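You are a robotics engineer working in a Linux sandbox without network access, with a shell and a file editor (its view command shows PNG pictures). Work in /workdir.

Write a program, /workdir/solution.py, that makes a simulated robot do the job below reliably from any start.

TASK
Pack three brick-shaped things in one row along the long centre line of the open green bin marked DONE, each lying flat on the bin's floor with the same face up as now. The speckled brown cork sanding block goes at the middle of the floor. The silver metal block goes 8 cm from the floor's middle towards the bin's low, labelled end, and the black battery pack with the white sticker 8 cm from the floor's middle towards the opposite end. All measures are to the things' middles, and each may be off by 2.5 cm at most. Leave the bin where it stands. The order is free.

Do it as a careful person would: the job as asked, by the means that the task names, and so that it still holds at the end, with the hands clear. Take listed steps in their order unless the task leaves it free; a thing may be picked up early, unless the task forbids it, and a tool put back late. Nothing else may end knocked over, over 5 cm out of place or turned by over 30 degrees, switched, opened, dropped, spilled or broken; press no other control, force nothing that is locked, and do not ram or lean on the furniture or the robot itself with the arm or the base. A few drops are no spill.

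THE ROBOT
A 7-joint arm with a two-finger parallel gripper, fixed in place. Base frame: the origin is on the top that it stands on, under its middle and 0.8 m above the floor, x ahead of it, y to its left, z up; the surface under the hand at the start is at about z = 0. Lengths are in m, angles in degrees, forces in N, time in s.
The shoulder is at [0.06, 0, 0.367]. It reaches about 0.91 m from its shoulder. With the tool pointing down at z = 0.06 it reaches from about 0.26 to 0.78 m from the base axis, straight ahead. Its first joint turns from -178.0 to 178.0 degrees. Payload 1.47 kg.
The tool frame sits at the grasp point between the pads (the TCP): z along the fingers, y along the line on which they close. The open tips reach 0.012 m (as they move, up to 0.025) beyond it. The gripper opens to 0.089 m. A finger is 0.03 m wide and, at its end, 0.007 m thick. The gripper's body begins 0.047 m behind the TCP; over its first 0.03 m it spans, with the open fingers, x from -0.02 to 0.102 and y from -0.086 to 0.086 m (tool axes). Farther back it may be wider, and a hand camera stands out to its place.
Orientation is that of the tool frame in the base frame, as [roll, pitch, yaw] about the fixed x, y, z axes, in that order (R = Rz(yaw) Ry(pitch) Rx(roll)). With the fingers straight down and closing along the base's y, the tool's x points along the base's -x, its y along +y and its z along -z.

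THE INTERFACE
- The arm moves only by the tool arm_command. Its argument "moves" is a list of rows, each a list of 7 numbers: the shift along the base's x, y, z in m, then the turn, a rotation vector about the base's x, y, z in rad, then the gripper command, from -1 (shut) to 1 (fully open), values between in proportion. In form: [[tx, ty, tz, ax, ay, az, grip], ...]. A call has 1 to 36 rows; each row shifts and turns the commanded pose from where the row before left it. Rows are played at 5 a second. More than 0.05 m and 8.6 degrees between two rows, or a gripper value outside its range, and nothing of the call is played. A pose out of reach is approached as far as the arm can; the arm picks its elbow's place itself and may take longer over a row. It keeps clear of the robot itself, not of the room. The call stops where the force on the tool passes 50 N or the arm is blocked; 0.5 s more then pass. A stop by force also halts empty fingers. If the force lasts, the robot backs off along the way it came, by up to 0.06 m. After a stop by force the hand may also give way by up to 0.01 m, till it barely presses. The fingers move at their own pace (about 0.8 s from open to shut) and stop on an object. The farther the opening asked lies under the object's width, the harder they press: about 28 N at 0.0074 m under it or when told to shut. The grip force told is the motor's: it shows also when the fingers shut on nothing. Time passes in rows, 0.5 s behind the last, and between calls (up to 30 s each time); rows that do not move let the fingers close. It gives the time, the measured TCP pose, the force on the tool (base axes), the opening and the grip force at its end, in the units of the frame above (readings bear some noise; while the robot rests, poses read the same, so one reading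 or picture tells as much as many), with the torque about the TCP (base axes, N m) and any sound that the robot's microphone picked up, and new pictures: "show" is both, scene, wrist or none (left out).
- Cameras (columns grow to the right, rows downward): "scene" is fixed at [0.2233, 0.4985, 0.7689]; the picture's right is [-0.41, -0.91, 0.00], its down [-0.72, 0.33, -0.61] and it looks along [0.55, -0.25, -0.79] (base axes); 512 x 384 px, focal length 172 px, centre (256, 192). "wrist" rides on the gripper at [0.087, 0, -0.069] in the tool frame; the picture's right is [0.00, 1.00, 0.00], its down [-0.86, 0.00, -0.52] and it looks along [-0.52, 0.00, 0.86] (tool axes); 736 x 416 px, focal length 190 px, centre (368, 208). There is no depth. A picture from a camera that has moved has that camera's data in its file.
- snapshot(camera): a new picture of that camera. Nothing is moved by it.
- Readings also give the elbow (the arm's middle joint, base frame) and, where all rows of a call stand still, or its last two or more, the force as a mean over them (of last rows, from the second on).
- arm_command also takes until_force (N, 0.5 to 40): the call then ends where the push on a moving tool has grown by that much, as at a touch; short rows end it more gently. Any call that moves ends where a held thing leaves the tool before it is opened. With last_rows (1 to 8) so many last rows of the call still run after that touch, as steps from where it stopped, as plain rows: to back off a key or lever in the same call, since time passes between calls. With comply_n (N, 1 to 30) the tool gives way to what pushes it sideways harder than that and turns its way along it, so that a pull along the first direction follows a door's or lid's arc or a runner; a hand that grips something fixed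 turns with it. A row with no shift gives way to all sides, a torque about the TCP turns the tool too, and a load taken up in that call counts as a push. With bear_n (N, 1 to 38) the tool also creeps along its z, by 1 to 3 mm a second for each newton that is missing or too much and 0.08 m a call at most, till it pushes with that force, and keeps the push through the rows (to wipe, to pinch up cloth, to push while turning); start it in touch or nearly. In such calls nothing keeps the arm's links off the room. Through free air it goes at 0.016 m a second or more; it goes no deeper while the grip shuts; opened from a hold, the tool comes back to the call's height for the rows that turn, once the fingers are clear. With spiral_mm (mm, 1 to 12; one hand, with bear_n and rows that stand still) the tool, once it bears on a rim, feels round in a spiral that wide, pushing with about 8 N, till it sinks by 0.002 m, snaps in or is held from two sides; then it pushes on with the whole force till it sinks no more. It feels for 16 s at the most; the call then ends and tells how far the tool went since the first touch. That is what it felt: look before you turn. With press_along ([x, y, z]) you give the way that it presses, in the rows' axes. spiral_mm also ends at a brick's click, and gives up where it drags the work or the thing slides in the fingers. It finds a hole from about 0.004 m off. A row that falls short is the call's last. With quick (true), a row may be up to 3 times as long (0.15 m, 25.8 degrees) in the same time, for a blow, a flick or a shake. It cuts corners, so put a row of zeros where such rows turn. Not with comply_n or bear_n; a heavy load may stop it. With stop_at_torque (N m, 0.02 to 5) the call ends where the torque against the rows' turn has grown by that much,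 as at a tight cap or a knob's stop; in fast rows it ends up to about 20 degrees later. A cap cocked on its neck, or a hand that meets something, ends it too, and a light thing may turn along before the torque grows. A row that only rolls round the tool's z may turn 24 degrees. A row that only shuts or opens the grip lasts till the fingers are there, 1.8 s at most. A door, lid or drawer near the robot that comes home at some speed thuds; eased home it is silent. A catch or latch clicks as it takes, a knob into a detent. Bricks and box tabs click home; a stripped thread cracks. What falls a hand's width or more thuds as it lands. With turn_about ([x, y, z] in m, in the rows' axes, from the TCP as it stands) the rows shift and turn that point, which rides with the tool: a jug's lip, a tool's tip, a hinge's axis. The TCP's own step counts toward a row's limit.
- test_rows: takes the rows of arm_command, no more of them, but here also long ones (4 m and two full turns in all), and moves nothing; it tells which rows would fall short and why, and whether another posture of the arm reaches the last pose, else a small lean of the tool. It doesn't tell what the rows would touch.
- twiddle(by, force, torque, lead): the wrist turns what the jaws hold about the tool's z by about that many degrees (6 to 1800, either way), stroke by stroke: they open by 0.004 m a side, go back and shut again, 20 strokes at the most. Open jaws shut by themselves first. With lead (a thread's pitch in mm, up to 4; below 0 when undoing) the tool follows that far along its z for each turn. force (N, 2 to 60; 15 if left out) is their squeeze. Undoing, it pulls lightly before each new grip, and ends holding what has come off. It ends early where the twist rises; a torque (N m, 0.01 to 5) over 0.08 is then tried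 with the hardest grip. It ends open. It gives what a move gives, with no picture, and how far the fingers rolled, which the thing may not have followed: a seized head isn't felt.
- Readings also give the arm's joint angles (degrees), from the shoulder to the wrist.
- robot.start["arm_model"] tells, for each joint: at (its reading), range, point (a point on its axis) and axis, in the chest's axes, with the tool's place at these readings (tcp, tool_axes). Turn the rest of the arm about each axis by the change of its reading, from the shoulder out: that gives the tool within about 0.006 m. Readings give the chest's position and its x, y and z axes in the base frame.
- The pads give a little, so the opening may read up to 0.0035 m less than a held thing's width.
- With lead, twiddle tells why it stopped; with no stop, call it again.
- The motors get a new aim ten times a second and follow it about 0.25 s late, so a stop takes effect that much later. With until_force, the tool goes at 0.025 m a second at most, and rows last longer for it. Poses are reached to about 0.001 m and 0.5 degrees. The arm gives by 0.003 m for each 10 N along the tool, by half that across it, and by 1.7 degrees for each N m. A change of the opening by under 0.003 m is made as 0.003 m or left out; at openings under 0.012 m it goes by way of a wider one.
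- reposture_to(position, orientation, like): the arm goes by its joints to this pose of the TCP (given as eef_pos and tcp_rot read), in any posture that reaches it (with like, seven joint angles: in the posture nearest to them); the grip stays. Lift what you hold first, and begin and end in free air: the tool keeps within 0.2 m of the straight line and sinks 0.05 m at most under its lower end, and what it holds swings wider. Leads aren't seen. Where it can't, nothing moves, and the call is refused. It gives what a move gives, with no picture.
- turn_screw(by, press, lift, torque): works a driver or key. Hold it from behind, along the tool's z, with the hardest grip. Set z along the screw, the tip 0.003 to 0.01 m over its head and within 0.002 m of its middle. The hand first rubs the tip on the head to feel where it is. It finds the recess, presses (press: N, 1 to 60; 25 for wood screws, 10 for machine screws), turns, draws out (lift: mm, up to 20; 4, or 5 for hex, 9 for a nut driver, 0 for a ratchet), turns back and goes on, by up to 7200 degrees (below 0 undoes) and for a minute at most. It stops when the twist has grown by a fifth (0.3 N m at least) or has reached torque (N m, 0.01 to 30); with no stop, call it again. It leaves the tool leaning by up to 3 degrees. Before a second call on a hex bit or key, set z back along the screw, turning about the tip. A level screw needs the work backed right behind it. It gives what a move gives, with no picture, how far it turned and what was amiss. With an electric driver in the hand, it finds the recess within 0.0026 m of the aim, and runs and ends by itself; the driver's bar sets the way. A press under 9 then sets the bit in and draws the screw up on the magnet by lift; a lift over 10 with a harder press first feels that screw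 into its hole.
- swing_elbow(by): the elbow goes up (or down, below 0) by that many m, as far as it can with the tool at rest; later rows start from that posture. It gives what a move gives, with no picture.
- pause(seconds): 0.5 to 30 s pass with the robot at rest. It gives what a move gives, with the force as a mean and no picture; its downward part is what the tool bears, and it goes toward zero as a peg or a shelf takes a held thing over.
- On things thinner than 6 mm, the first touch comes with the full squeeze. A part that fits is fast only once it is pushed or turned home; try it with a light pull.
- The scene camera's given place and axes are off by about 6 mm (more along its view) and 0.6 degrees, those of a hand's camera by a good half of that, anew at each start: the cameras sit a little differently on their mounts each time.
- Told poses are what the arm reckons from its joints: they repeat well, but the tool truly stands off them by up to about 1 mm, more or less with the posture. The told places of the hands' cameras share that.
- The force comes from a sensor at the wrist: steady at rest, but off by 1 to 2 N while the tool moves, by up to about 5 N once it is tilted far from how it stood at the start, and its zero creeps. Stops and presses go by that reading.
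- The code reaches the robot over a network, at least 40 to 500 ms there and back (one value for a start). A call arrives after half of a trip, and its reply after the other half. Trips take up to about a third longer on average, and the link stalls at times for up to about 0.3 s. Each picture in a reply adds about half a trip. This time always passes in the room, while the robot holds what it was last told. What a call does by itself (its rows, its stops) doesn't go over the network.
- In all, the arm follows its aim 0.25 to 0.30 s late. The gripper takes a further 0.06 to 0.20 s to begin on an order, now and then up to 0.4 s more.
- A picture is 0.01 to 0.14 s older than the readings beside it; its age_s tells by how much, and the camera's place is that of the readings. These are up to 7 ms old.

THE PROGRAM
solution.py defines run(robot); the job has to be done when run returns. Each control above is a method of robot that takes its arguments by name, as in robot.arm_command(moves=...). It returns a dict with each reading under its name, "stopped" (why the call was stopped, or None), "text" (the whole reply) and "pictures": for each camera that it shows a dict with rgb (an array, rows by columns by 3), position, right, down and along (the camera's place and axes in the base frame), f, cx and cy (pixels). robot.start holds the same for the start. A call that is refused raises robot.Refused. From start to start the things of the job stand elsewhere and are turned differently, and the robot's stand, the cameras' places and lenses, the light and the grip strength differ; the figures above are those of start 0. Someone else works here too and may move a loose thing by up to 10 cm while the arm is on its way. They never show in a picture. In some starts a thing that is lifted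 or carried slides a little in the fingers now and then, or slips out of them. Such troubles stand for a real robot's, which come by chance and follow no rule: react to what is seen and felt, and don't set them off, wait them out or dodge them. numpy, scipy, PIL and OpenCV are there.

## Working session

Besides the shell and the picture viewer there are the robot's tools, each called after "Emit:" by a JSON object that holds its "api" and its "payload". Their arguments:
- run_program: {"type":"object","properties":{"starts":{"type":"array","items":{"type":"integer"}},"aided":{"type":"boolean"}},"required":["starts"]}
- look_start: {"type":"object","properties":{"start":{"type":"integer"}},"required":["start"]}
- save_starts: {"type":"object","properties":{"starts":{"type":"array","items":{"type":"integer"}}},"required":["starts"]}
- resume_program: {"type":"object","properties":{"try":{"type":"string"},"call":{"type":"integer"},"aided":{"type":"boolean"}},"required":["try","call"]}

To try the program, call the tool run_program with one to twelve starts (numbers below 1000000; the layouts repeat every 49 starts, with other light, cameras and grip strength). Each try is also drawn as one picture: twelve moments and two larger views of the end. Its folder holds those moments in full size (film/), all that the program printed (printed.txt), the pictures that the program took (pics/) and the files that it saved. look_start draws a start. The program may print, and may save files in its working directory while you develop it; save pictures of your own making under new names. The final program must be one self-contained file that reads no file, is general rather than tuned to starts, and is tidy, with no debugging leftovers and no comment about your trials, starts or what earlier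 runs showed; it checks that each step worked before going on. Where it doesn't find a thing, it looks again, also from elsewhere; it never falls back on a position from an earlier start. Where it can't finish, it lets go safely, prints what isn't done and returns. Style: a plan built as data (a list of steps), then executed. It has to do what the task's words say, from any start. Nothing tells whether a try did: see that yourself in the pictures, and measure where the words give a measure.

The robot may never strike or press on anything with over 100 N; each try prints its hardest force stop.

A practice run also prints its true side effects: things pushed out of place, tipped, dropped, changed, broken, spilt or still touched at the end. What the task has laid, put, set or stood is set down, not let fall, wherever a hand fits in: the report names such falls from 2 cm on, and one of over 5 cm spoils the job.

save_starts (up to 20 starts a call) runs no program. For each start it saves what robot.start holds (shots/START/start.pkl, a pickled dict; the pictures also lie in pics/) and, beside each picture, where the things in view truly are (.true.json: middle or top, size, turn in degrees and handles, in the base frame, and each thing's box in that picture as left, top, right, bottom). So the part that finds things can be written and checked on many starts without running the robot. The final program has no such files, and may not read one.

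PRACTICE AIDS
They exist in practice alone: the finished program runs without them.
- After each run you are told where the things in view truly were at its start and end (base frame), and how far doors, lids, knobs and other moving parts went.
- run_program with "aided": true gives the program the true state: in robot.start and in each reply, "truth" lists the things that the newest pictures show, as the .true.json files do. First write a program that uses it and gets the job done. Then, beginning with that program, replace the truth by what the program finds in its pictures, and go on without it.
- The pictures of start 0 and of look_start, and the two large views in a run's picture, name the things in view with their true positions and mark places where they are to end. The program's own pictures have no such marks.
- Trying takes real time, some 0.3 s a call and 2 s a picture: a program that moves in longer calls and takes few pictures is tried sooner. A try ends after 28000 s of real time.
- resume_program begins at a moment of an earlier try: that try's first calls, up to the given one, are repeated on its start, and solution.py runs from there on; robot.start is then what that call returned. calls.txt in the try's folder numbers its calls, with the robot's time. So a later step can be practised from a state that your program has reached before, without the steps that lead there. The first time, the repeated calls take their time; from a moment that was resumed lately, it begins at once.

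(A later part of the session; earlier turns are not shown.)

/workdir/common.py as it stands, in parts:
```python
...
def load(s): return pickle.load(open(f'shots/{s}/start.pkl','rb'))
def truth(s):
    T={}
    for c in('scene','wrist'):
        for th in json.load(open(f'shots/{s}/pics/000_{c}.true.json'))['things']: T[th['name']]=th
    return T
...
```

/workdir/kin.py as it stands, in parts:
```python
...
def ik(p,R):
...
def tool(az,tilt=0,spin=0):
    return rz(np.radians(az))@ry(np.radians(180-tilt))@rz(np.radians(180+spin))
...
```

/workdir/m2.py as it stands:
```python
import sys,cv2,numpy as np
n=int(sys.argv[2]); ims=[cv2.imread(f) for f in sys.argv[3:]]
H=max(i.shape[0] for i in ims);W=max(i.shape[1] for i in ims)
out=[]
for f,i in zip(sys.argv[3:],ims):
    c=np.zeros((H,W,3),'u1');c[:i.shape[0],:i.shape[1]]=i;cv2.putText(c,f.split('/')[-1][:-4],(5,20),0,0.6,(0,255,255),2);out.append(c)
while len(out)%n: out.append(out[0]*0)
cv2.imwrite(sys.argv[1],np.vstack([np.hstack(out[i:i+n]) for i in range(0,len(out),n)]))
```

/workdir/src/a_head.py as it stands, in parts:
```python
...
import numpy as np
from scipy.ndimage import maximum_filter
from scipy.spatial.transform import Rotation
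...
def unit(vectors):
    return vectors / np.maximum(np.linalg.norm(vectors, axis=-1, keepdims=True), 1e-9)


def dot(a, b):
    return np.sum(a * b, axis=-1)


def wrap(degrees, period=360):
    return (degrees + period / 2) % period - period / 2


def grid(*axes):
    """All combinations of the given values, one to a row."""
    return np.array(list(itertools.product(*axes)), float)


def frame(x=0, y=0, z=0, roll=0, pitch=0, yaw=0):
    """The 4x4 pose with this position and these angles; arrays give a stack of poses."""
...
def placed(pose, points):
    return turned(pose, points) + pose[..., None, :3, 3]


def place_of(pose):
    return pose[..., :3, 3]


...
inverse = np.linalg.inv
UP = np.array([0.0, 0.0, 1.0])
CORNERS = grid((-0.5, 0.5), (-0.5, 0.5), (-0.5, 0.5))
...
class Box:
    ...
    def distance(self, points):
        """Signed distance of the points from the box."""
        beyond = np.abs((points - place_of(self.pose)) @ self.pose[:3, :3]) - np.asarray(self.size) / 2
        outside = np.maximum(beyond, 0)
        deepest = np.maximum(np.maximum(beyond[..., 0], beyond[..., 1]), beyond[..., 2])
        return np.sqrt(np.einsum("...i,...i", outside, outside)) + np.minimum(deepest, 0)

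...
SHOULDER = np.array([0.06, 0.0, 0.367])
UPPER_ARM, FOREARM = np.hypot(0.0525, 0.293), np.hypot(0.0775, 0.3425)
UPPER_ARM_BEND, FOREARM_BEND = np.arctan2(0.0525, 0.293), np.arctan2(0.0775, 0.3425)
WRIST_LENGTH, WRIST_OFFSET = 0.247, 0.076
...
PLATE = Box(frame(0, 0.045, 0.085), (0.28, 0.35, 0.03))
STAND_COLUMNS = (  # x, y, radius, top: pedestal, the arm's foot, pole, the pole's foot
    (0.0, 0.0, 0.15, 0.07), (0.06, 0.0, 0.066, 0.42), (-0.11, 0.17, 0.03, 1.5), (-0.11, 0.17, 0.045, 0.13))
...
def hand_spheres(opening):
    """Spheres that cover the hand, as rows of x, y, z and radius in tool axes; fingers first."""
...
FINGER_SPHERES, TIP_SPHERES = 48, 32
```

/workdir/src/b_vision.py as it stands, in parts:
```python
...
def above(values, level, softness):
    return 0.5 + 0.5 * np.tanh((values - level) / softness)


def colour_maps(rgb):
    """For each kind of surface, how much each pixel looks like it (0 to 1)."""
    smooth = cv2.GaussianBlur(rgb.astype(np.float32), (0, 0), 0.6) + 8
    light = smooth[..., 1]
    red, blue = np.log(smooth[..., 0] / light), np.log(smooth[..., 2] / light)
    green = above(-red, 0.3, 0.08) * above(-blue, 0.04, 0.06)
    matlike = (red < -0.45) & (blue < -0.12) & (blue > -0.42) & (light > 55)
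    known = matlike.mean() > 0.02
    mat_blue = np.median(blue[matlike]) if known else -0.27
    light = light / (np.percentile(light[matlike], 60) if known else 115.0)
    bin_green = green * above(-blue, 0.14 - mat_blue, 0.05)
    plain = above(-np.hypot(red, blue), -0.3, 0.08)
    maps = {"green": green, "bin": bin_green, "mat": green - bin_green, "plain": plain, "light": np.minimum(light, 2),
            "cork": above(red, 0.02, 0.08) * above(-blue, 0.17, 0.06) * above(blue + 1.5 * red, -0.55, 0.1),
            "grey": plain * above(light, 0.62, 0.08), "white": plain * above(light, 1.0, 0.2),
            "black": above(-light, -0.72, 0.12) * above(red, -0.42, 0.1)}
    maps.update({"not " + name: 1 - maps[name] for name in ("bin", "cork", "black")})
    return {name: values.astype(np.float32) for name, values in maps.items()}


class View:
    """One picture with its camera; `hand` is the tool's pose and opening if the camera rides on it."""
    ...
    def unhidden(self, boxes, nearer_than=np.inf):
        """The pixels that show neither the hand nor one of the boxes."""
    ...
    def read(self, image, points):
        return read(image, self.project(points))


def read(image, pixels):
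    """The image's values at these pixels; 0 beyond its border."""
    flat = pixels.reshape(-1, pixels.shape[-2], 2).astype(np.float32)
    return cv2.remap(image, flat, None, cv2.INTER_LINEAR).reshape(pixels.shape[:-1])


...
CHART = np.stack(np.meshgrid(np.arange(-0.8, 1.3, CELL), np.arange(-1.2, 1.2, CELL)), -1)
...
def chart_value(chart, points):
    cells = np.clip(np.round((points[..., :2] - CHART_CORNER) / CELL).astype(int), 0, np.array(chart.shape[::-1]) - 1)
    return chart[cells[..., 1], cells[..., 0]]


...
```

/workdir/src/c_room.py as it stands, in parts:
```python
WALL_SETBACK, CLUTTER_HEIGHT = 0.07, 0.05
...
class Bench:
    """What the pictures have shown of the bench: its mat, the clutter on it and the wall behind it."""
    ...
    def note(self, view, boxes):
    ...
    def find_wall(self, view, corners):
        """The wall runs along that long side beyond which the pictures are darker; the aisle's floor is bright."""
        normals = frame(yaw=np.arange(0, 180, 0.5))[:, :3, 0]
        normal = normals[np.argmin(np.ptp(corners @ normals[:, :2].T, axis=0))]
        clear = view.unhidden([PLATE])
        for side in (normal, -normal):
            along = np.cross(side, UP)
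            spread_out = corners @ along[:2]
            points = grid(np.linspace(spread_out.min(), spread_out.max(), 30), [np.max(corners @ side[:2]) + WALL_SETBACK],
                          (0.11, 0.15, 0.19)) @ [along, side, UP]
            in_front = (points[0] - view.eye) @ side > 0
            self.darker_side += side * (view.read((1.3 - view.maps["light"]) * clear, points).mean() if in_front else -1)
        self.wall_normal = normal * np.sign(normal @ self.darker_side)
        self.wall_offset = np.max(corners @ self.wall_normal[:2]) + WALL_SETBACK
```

```bash
cd /workdir; cat > t.py <<'EOF'
import sys,time
from common import load,truth
exec(open('src/a_head.py').read()+open('src/b_vision.py').read()+open('src/c_room.py').read())
for s in (1,14,16,18,19,23,29,31,32,38,39,40,41,43,48,50,53):
    d=load(s);T=truth(s)
    w=View(d['pictures']['wrist'],(frame(*d['eef_pos'],*d['tcp_rot']),d['gripper_width']))
    v=View(d['pictures']['scene'])
    b=Bench();b.note(v,[PLATE]);b.note(w,[PLATE])
    corners=CHART[b.inside>0];o='%2d'%s
    for view in(v,w):
        clear=view.unhidden([PLATE])
        for side in(b.wall_normal,-b.wall_normal):
            along=np.cross(side,UP);so=corners@along[:2]
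            points = grid(np.linspace(so.min(), so.max(), 30), [np.max(corners @ side[:2]) + WALL_SETBACK],(0.11, 0.15, 0.19)) @ [along, side, UP]
            c=view.read(clear,points)>.9
            o+=' | cov %.2f'%c.mean()+(' light %.2f %.2f %.2f'%tuple(np.percentile(view.read(view.maps['light'],points)[c],[20,50,80])) if c.any() else ' '*21)
    print(o)
EOF
python t.py; python m2.py v/a.png 3 shots/{31,32,50}/pics/000_scene.png shots/{31,32,50}/pics/000_wrist.png
```

```text
 1 | cov 0.88 light 0.78 0.81 0.85 | cov 0.93 light 1.26 1.40 1.55 | cov 0.00                      | cov 0.56 light 1.14 1.41 1.48
14 | cov 0.17 light 0.79 0.81 0.82 | cov 0.69 light 1.60 1.63 1.68 | cov 0.00                      | cov 0.54 light 1.46 1.55 1.65
16 | cov 0.41 light 0.50 0.79 1.26 | cov 0.63 light 1.22 1.31 1.41 | cov 0.00                      | cov 0.42 light 1.67 1.75 1.91
18 | cov 0.97 light 0.84 0.88 1.44 | cov 0.72 light 1.25 1.30 1.42 | cov 0.00                      | cov 0.70 light 1.62 1.62 1.63
19 | cov 0.00                      | cov 1.00 light 1.65 1.78 1.86 | cov 0.31 light 1.00 1.22 1.52 | cov 0.00                     
23 | cov 0.00                      | cov 0.93 light 1.53 1.60 2.00 | cov 0.00                      | cov 0.61 light 1.46 1.51 1.55
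29 | cov 0.94 light 0.85 0.89 1.00 | cov 0.67 light 1.32 1.48 1.58 | cov 0.00                      | cov 0.60 light 1.61 1.67 1.70
31 | cov 0.99 light 0.75 0.82 1.79 | cov 0.47 light 1.07 1.09 1.11 | cov 0.13 light 0.82 0.84 0.86 | cov 0.20 light 1.48 1.55 1.60
32 | cov 0.96 light 0.76 0.81 2.00 | cov 0.92 light 1.11 1.16 1.25 | cov 0.00                      | cov 0.50 light 1.51 1.60 1.68
38 | cov 0.82 light 0.83 0.90 1.56 | cov 0.44 light 1.23 1.26 1.33 | cov 0.00                      | cov 0.56 light 1.62 1.69 1.77
39 | cov 0.43 light 0.85 0.92 1.31 | cov 0.60 light 1.38 1.47 1.53 | cov 0.00                      | cov 0.34 light 1.36 1.52 1.62
40 | cov 1.00 light 0.80 0.85 1.27 | cov 0.30 light 1.15 1.18 1.24 | cov 0.00                      | cov 0.32 light 1.47 1.59 1.71
41 | cov 0.94 light 0.81 0.86 0.95 | cov 0.53 light 1.22 1.30 1.35 | cov 0.24 light 0.88 0.92 0.95 | cov 0.31 light 1.75 1.81 1.86
43 | cov 0.84 light 0.90 0.96 1.55 | cov 1.00 light 1.23 1.30 1.45 | cov 0.00                      | cov 0.70 light 1.47 1.60 1.71
48 | cov 0.96 light 0.78 0.85 1.60 | cov 0.38 light 1.25 1.33 1.61 | cov 0.00                      | cov 0.58 light 1.58 1.69 1.73
50 | cov 0.00                      | cov 1.00 light 1.44 1.50 1.58 | cov 0.00                      | cov 0.58 light 1.27 1.33 1.40
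53 | cov 0.91 light 0.82 0.86 0.88 | cov 0.48 light 1.30 1.45 1.53 | cov 0.36 light 0.85 0.90 0.93 | cov 0.00                     
```

View /workdir/v/a.png

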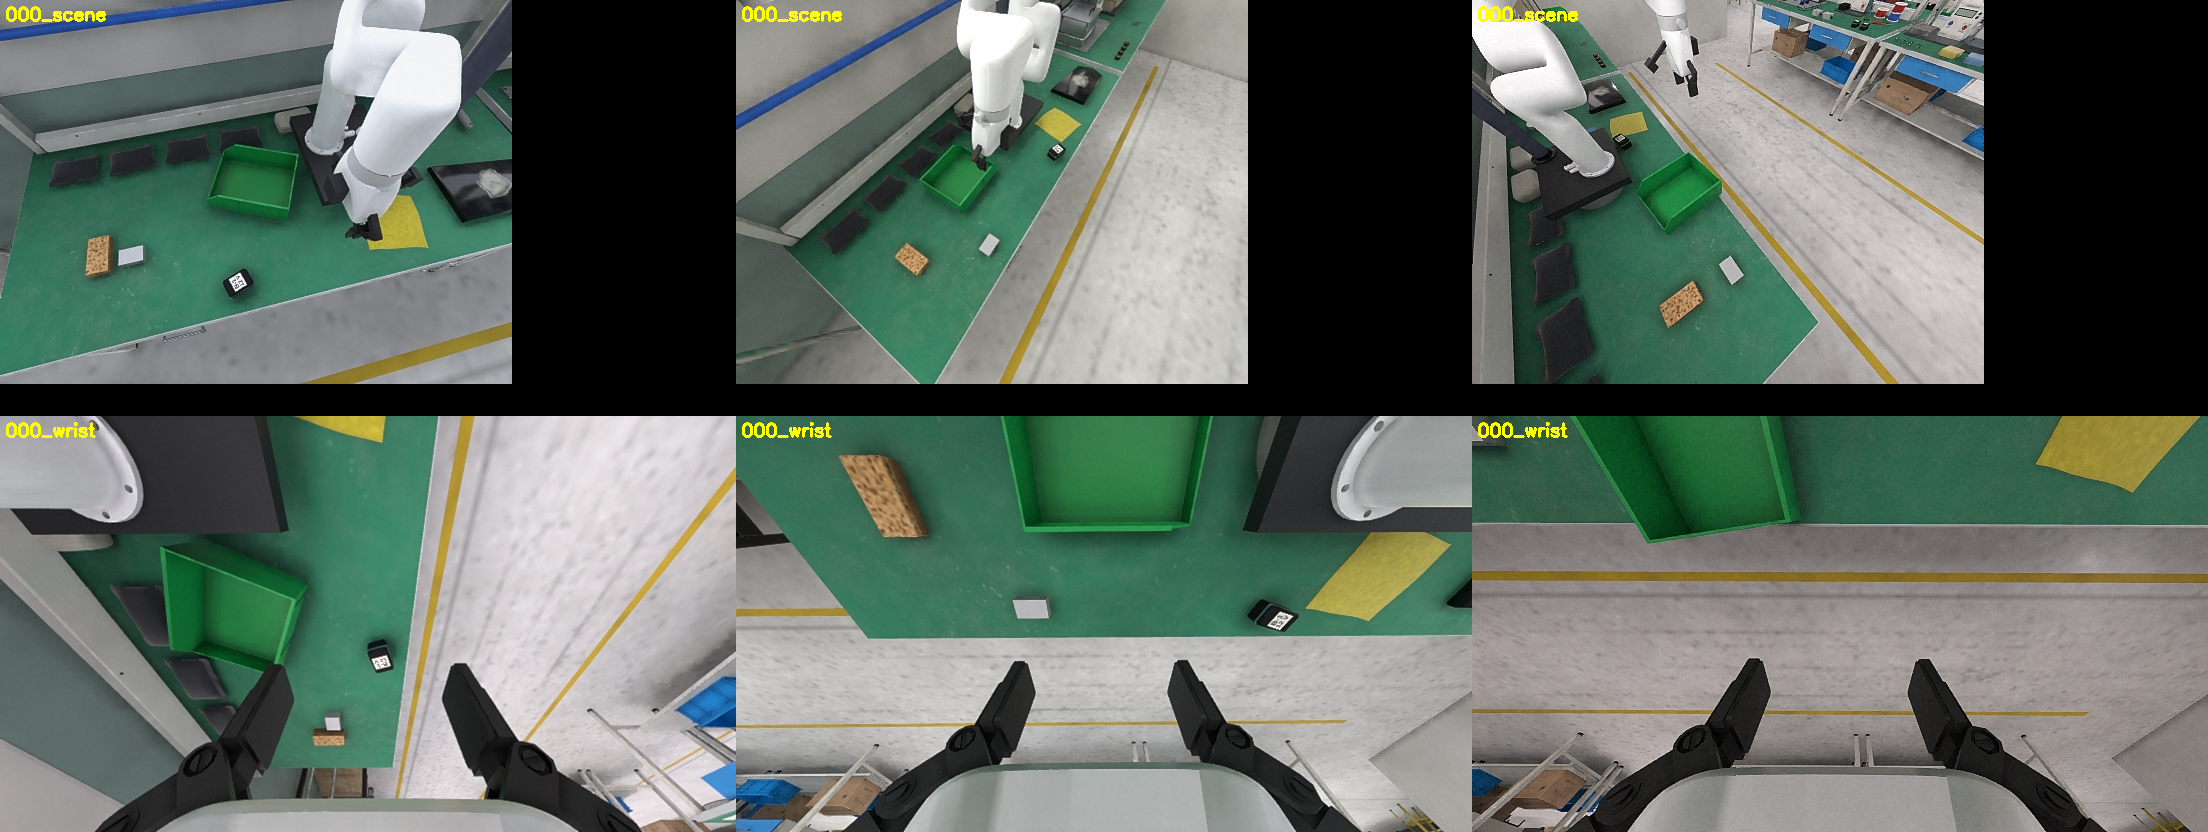

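```bash
cd /workdir; python - <<'EOF'
s=open('src/c_room.py').read()
s=s.replace('''view.read((1.3 - view.maps["light"]) * clear, points).mean()''','''view.read((1 - 2 * view.maps["bright"]) * clear, points).mean()''')
open('src/c_room.py','w').write(s)
s=open('src/b_vision.py').read()
s=s.replace('''"light": np.minimum(light, 2),''','''"bright": above(light, 1.05, 0.1),''')
open('src/b_vision.py','w').write(s)
EOF
python tb.py 0 60 | awk '{print $1,$4,$6,$11,$13}' | sort -k4 -n | head -8
cat > src/d_motion.py <<'EOF'
# ---------------------------------------------------------------- postures and routes

IMPOSSIBLE = 100.0
TURNED_DOWN = frame(roll=180)


def posture(tools):
    """The joint angles, elbow and wrist with which the arm, its elbow up, holds the tool at these poses."""
    along = tools[..., :3, 2]
    flange = place_of(tools) - WRIST_LENGTH * along
    lever = outward = unit((flange - SHOULDER) * [1, 1, 0])
    for _ in range(4):
        lever = unit(lever - dot(lever, along)[..., None] * along)
        wrist = flange - WRIST_OFFSET * lever
        out = unit((wrist - SHOULDER) * [1, 1, 0])
        ahead, high = dot(wrist - SHOULDER, out), wrist[..., 2] - SHOULDER[2]
        span = np.hypot(ahead, high) + 1e-6
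        upper = np.arctan2(ahead, high) - np.arccos(np.clip(
            (UPPER_ARM ** 2 + span ** 2 - FOREARM ** 2) / (2 * UPPER_ARM * span), -1, 1))
        lower = np.arctan2(ahead - UPPER_ARM * np.sin(upper), high - UPPER_ARM * np.cos(upper)) + FOREARM_BEND
        forearm = np.sin(lower)[..., None] * out + np.cos(lower)[..., None] * UP
        across = forearm - dot(forearm, along)[..., None] * along
        found, lever = lever, across * np.sign(dot(across, outward))[..., None] + 0.15 * outward
    elbow = SHOULDER + UPPER_ARM * (np.sin(upper)[..., None] * out + np.cos(upper)[..., None] * UP)
    bend = np.arctan2(dot(found, forearm), dot(along, forearm))
    hinge, level = np.cross(found, along), np.cross(UP, out)
    joints = [np.arctan2(out[..., 1], out[..., 0]), upper - UPPER_ARM_BEND, 0 * upper, lower - upper + UPPER_ARM_BEND,
              np.arctan2(dot(np.cross(level, hinge), forearm), dot(level, hinge)), bend,
              np.arctan2(-dot(tools[..., :3, 0], hinge), dot(tools[..., :3, 0], found))]
    return np.degrees(np.stack(joints, -1)), elbow, wrist


def chain(joints):
    """The tool's pose, the elbow and the wrist at these joint angles."""
    q = np.moveaxis(np.asarray(joints, float), -1, 0)
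    elbow = frame(*SHOULDER, pitch=q[1], yaw=q[0]) @ frame(yaw=q[2]) @ frame(0.0525, 0, 0.293, pitch=q[3])
    wrist = elbow @ frame(-0.0775, 0, 0.3425, pitch=q[5], yaw=q[4])
    return wrist @ frame(-WRIST_OFFSET, 0, WRIST_LENGTH, yaw=q[6] + 180), place_of(elbow), place_of(wrist)


def from_polar(bearing, radius, height, lean, sway, spin):
    """A tool pose about the shoulder's axis; without lean, sway and spin it points down, camera outwards."""
    return frame(SHOULDER[0], yaw=bearing) @ frame(radius, 0, height, sway, -lean) @ frame(yaw=spin) @ TURNED_DOWN


def polar_place(point):
    x, y, _ = np.moveaxis(point - SHOULDER, -1, 0)
    return np.degrees(np.arctan2(y, x)), np.hypot(x, y)


def to_polar(tool):
    bearing, radius = polar_place(place_of(tool))
    pitch, sway, spin = Rotation.from_matrix((frame(yaw=-bearing) @ tool @ TURNED_DOWN)[:3, :3]).as_euler("YXZ", degrees=True)
    last_joint = posture(tool)[0][6]
    return np.array([bearing, radius, tool[2, 3], -pitch, sway, wrap(spin + last_joint) - last_joint])


def backed(tools, distance):
    """The tool drawn back along its own axis; several distances add a last axis to the stack."""
    back = frame(z=-np.asarray(distance, float))
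    return tools @ back if back.ndim == 2 else tools[..., None, :, :] @ back


def pinch(margin, least, comfortable):
    """A cost that grows as a margin shrinks from comfortable (0) to the least allowed (1), and then leaps."""
    return np.maximum((comfortable - margin) / (comfortable - least), 0) ** 2 + IMPOSSIBLE * (margin < least)


class Room:
    """Rates tool poses by the room that they leave between the robot, its load and everything else."""

    def __init__(self, bench, boxes):
        self.bench, self.boxes = bench, [PLATE, *boxes]

    def gap(self, points, radii):
        """The least distance of each set of spheres from the boxes and the robot's stand."""
        gaps = [box.distance(points) for box in self.boxes]
        for x, y, radius, top in STAND_COLUMNS:
            aside, over = np.hypot(points[..., 0] - x, points[..., 1] - y) - radius, points[..., 2] - top
            gaps.append(np.where((aside > 0) & (over > 0), np.hypot(aside, over), np.maximum(aside, over)))
        return (np.min(gaps, 0) - radii).min(-1)

    def clutter(self, points, radii):
        gaps = np.hypot(chart_value(self.bench.clutter_gap, points), np.maximum(points[..., 2] - CLUTTER_HEIGHT, 0)) - radii
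        return 4 * np.clip(1 - gaps.min(-1) / 0.02, 0, 2) ** 2

    def wall(self, points, radii):
        return pinch((self.bench.wall_offset - points @ self.bench.wall_normal - radii).min(-1), 0.03, 0.1)

    def body_strain(self, tools, elbow, wrist, opening, comfort, least=0.004):
        spheres = hand_spheres(opening)
        points, radii = placed(tools, spheres[:, :3]), spheres[:, 3]
        arm = np.stack([elbow, (elbow + wrist) / 2, (elbow + 3 * wrist) / 4, wrist], -2)
        return (pinch(self.gap(points, radii), least, comfort) + self.clutter(points, radii) + self.wall(points, radii)
                + pinch((points[..., FINGER_SPHERES:, 2] - radii[FINGER_SPHERES:]).min(-1), 0.008, 0.02)
                + self.wall(arm, 0.07) + pinch(self.gap(arm[..., 1:, :], 0.055), 0.002, 0.03))

    def strain(self, tools, opening, comfort=0.015):
        """How ill the arm and the empty hand fit at these poses."""
        joints, elbow, wrist = posture(tools)
        span = np.linalg.norm(wrist - SHOULDER, axis=-1)
        folded = polar_place(place_of(backed(tools, WRIST_LENGTH)))[1]
        return (self.body_strain(tools, elbow, wrist, opening, comfort) + pinch(UPPER_ARM + FOREARM - span, 0.004, 0.025)
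                + pinch(span, 0.15, 0.18) + pinch(folded, 0.17, 0.22) + pinch(180 - np.abs(joints[..., 6]), 18, 45)
                + pinch(180 - np.abs(joints[..., 0]), 6, 20) + pinch(90 - np.abs(joints[..., 4]), 0, 40))

    def load_strain(self, thing, poses, comfort=0.015, least=0.004):
        """How ill a thing fits at these poses."""
        points = placed(poses, thing.outlines[0].points)
        off_bench = 3 * np.clip(1 - chart_value(self.bench.inside, place_of(poses)) / 0.07, 0, 3) ** 2
        return pinch(self.gap(points, 0), least, comfort) + self.clutter(points, 0) + off_bench

    def route(self, start, goal, opening, thing=None, grip=None):
        """The tool poses of a free way between two poses, or None; a thing may be held in the given grip."""
        first, last = to_polar(start), to_polar(goal)
        swing = np.radians(min(abs(last[0] - first[0]), 150)) + 1e-3
        count = 3 + int(np.max(np.abs(last - first) / [1.6 / max(first[1], last[1]), 0.03, 1, 8, 8, 10]))
        share = np.linspace(0, 1, count)
        values = first + share[:, None] * (last - first)
        chord = np.sin(swing) / (np.sin((1 - share) * swing) / first[1] + np.sin(share * swing) / last[1])
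        heights = np.arange(min(first[2], last[2]), max(first[2], last[2], 0.2) + 0.1, 0.02)
        bulges = np.array([0, 0.03, 0.06, 0.1, 0.14, 0.18, 0.23])
        bearing, _, _, lean, sway, spin = values.T[..., None, None]
        tools = from_polar(bearing, chord[:, None, None] + bulges, heights[:, None], lean, sway, spin)
        ends = [(index, np.argmin(np.abs(heights - pose[2, 3])), 0) for index, pose in ((0, start), (count - 1, goal))]
        tools[ends[0]], tools[ends[1]] = start, goal
        costs = 0.2 + bulges + self.strain(tools, opening, 0.04)
        if thing is None:
            costs += np.maximum(0.16 - heights[:, None], 0) * 10 + IMPOSSIBLE * (heights[:, None] < 0.035)
        else:
            held = tools @ inverse(grip)
            underside = placed(held, CORNERS * thing.size)[..., 2].min(-1)
            costs += self.load_strain(thing, held, 0.04) + pinch(underside, 0.005, 0.04) + 2 * underside
        costs[ends[0]] = costs[ends[1]] = 0.1
        nodes = cheapest_way(costs, *ends)
        if costs[nodes].max() < IMPOSSIBLE:
            return tools[nodes]

    def swing_strain(self, joints, goals, opening):
        """How ill the arm fits on its way by the joints from these angles to each of the goals."""
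        way = np.linspace(np.broadcast_to(joints, goals.shape), goals, 24, axis=-2)
        return self.body_strain(*chain(way[..., 2:, :]), opening, 0.08, 0.02).max(-1)


def cheapest_way(costs, start, goal):
    """The index of the cheapest chain of neighbouring cells from start to goal."""
    to_go, last = np.full(costs.shape, np.inf), None
    to_go[goal] = 0
    while not np.array_equal(to_go, last):
        last, to_go = to_go, np.minimum(to_go, costs + minimum_filter(to_go, 3, mode="nearest"))
    nodes = [start]
    while nodes[-1] != goal:
        around = np.clip(nodes[-1] + grid(*[(-1, 0, 1)] * costs.ndim).astype(int), 0, np.array(costs.shape) - 1)
        nodes.append(tuple(around[np.argmin(to_go[tuple(around.T)])]))
    return tuple(np.transpose(nodes))
EOF
sed -i 's/from scipy.ndimage import maximum_filter/from scipy.ndimage import maximum_filter, minimum_filter/' src/a_head.py
cat > t.py <<'EOF'
import sys,time,kin
from common import load,truth
exec(''.join(open(f'src/{n}.py').read() for n in('a_head','b_vision','c_room','d_motion')))
rng=np.random.default_rng(0)
for i in range(14):
    v=[rng.uniform(-120,120),rng.uniform(.25,.75),rng.uniform(.02,.3),rng.uniform(-30,45),rng.uniform(-30,30),rng.uniform(-150,150)]
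    t=from_polar(*v);q,e,w=posture(t);t2,e2,w2=chain(q)
    print(np.round(v,2),np.round(q),'err %.4f %.1f'%(np.linalg.norm(t2[:3,3]-t[:3,3]),np.degrees(Rotation.from_matrix(t2[:3,:3]@t[:3,:3].T).magnitude())),np.allclose(to_polar(t),v),np.round(kin.ik(t[:3,3],t[:3,:3])[0]))
d=load(0);print(chain(d['joint angles']),d['eef_pos'],d['elbow'])
EOF
python t.py
```

```text
19 1.00 0.0 0.89 0.0
31 0.53 1.0 0.89 0.0
40 0.58 0.0 0.91 0.0
39 0.73 -1.0 1.08 -1.0
48 0.53 -2.0 1.12 -1.5
38 0.62 -1.0 1.18 0.0
32 0.76 0.0 1.24 0.0
14 0.73 -0.5 1.27 0.0
[ 3.2870e+01  3.8000e-01  3.0000e-02 -2.8760e+01  1.8800e+01  1.2383e+02] [  25.   40.    0.  116.   17.   56. -139.] err 0.0068 1.9 True [  25.   40.    0.  115.   18.   57. -141.]
[  25.59    0.61    0.17   40.13   18.95 -149.18] [ 24.  29.   0. 113.  99.  20.  49.] err 0.0073 1.6 True [ 24.  28.   0. 114.  96.  20.  52.]
[ 85.78   0.27   0.22 -16.83  21.79  12.44] [ 72. -14.  -0. 149.  18.  67. -32.] err 0.0043 1.5 True [ 72. -14.   0. 149.  19.  67. -34.]
[-4.807e+01  4.600e-01  3.000e-02 -2.068e+01  1.024e+01  4.416e+01] [-52.  44.   0. 106.  10.  52. -53.] err 0.0042 1.1 True [-52.  44.   0. 106.  11.  52. -55.]
[27.69  0.44  0.3  43.56 11.13 45.14] [  33.  -17.   -0.  149.  101.    6. -142.] err 0.0235 5.3 True [  33.  -18.    0.  153.   83.    7. -124.]
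[ 45.23   0.44   0.06  24.11   1.52 -56.93] [ 43.  30.   0. 149.  -5. -23.  59.] err 0.0019 0.6 True [ 43.  30.   0. 149.  -6. -23.  61.]
[ -3.4    0.69   0.28  -3.17   4.29 -53.44] [-5. 65.  0. 23.  4. 95. 52.] err 0.0050 0.0 True [-5. 65.  0. 23.  4. 95. 52.]
[ 22.63   0.42   0.13  36.77 -16.37  36.96] [ 44.  23.   0. 158.  41. -40. -49.] err 0.0116 4.8 True [  25.   10.    0.  147. -125.   22.   93.]
[ -99.84    0.67    0.24  -12.05   22.59 -132.43] [-108.   70.    0.   23.   21.  102.  129.] err 0.0077 0.2 True [-108.   70.    0.   23.   21.  101.  129.]
[ -39.33    0.33    0.15   29.72  -16.16 -134.39] [ -8.   7.   0. 172.  55. -32. 117.] err 0.0166 5.7 True [ -39.   -8.    0.  164. -109.   17.  245.]
[-2.291e+01  3.500e-01  5.000e-02  1.352e+01 -1.208e+01  5.160e+01] [ -4.  27.   0. 156.  41. -19. -71.] err 0.0162 4.5 True [ -1.  28.   0. 153.  62. -18. -90.]
[-7.2120e+01  7.2000e-01  1.2000e-01 -2.2090e+01  7.7500e+00  1.2815e+02] [ -75.   79.    0.   23.    7.  100. -129.] err 0.0947 0.2 True [ -75.   79.    0.   23.    7.   93. -129.]
[-14.31   0.73   0.16   1.89   7.21 148.53] [ -17.   70.    0.   35.    8.   73. -153.] err 0.0006 0.2 True [ -17.   70.    0.   35.    8.   73. -153.]
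[107.75   0.48   0.23   7.31   1.76  85.74] [107.   5.   0. 130.   3.  38. -88.] err 0.0009 0.2 True [107.   5.   0. 130.   3.  38. -89.]
(array([[-9.99996010e-01, -2.82495430e-03, -1.67968249e-05,
         4.52700099e-01],
       [-2.82495927e-03,  9.99995964e-01,  3.03692646e-04,
        -9.83222222e-02],
       [ 1.59388393e-05,  3.03738885e-04, -9.99999954e-01,
         3.41873922e-01],
       [ 0.00000000e+00,  0.00000000e+00,  0.00000000e+00,
         1.00000000e+00]]), array([0.14848537, 0.19957748, 0.56934727]), array([ 0.40574498, -0.03864084,  0.58889285])) [0.4525, -0.0985, 0.3421] [0.1481, 0.2, 0.5691]
```

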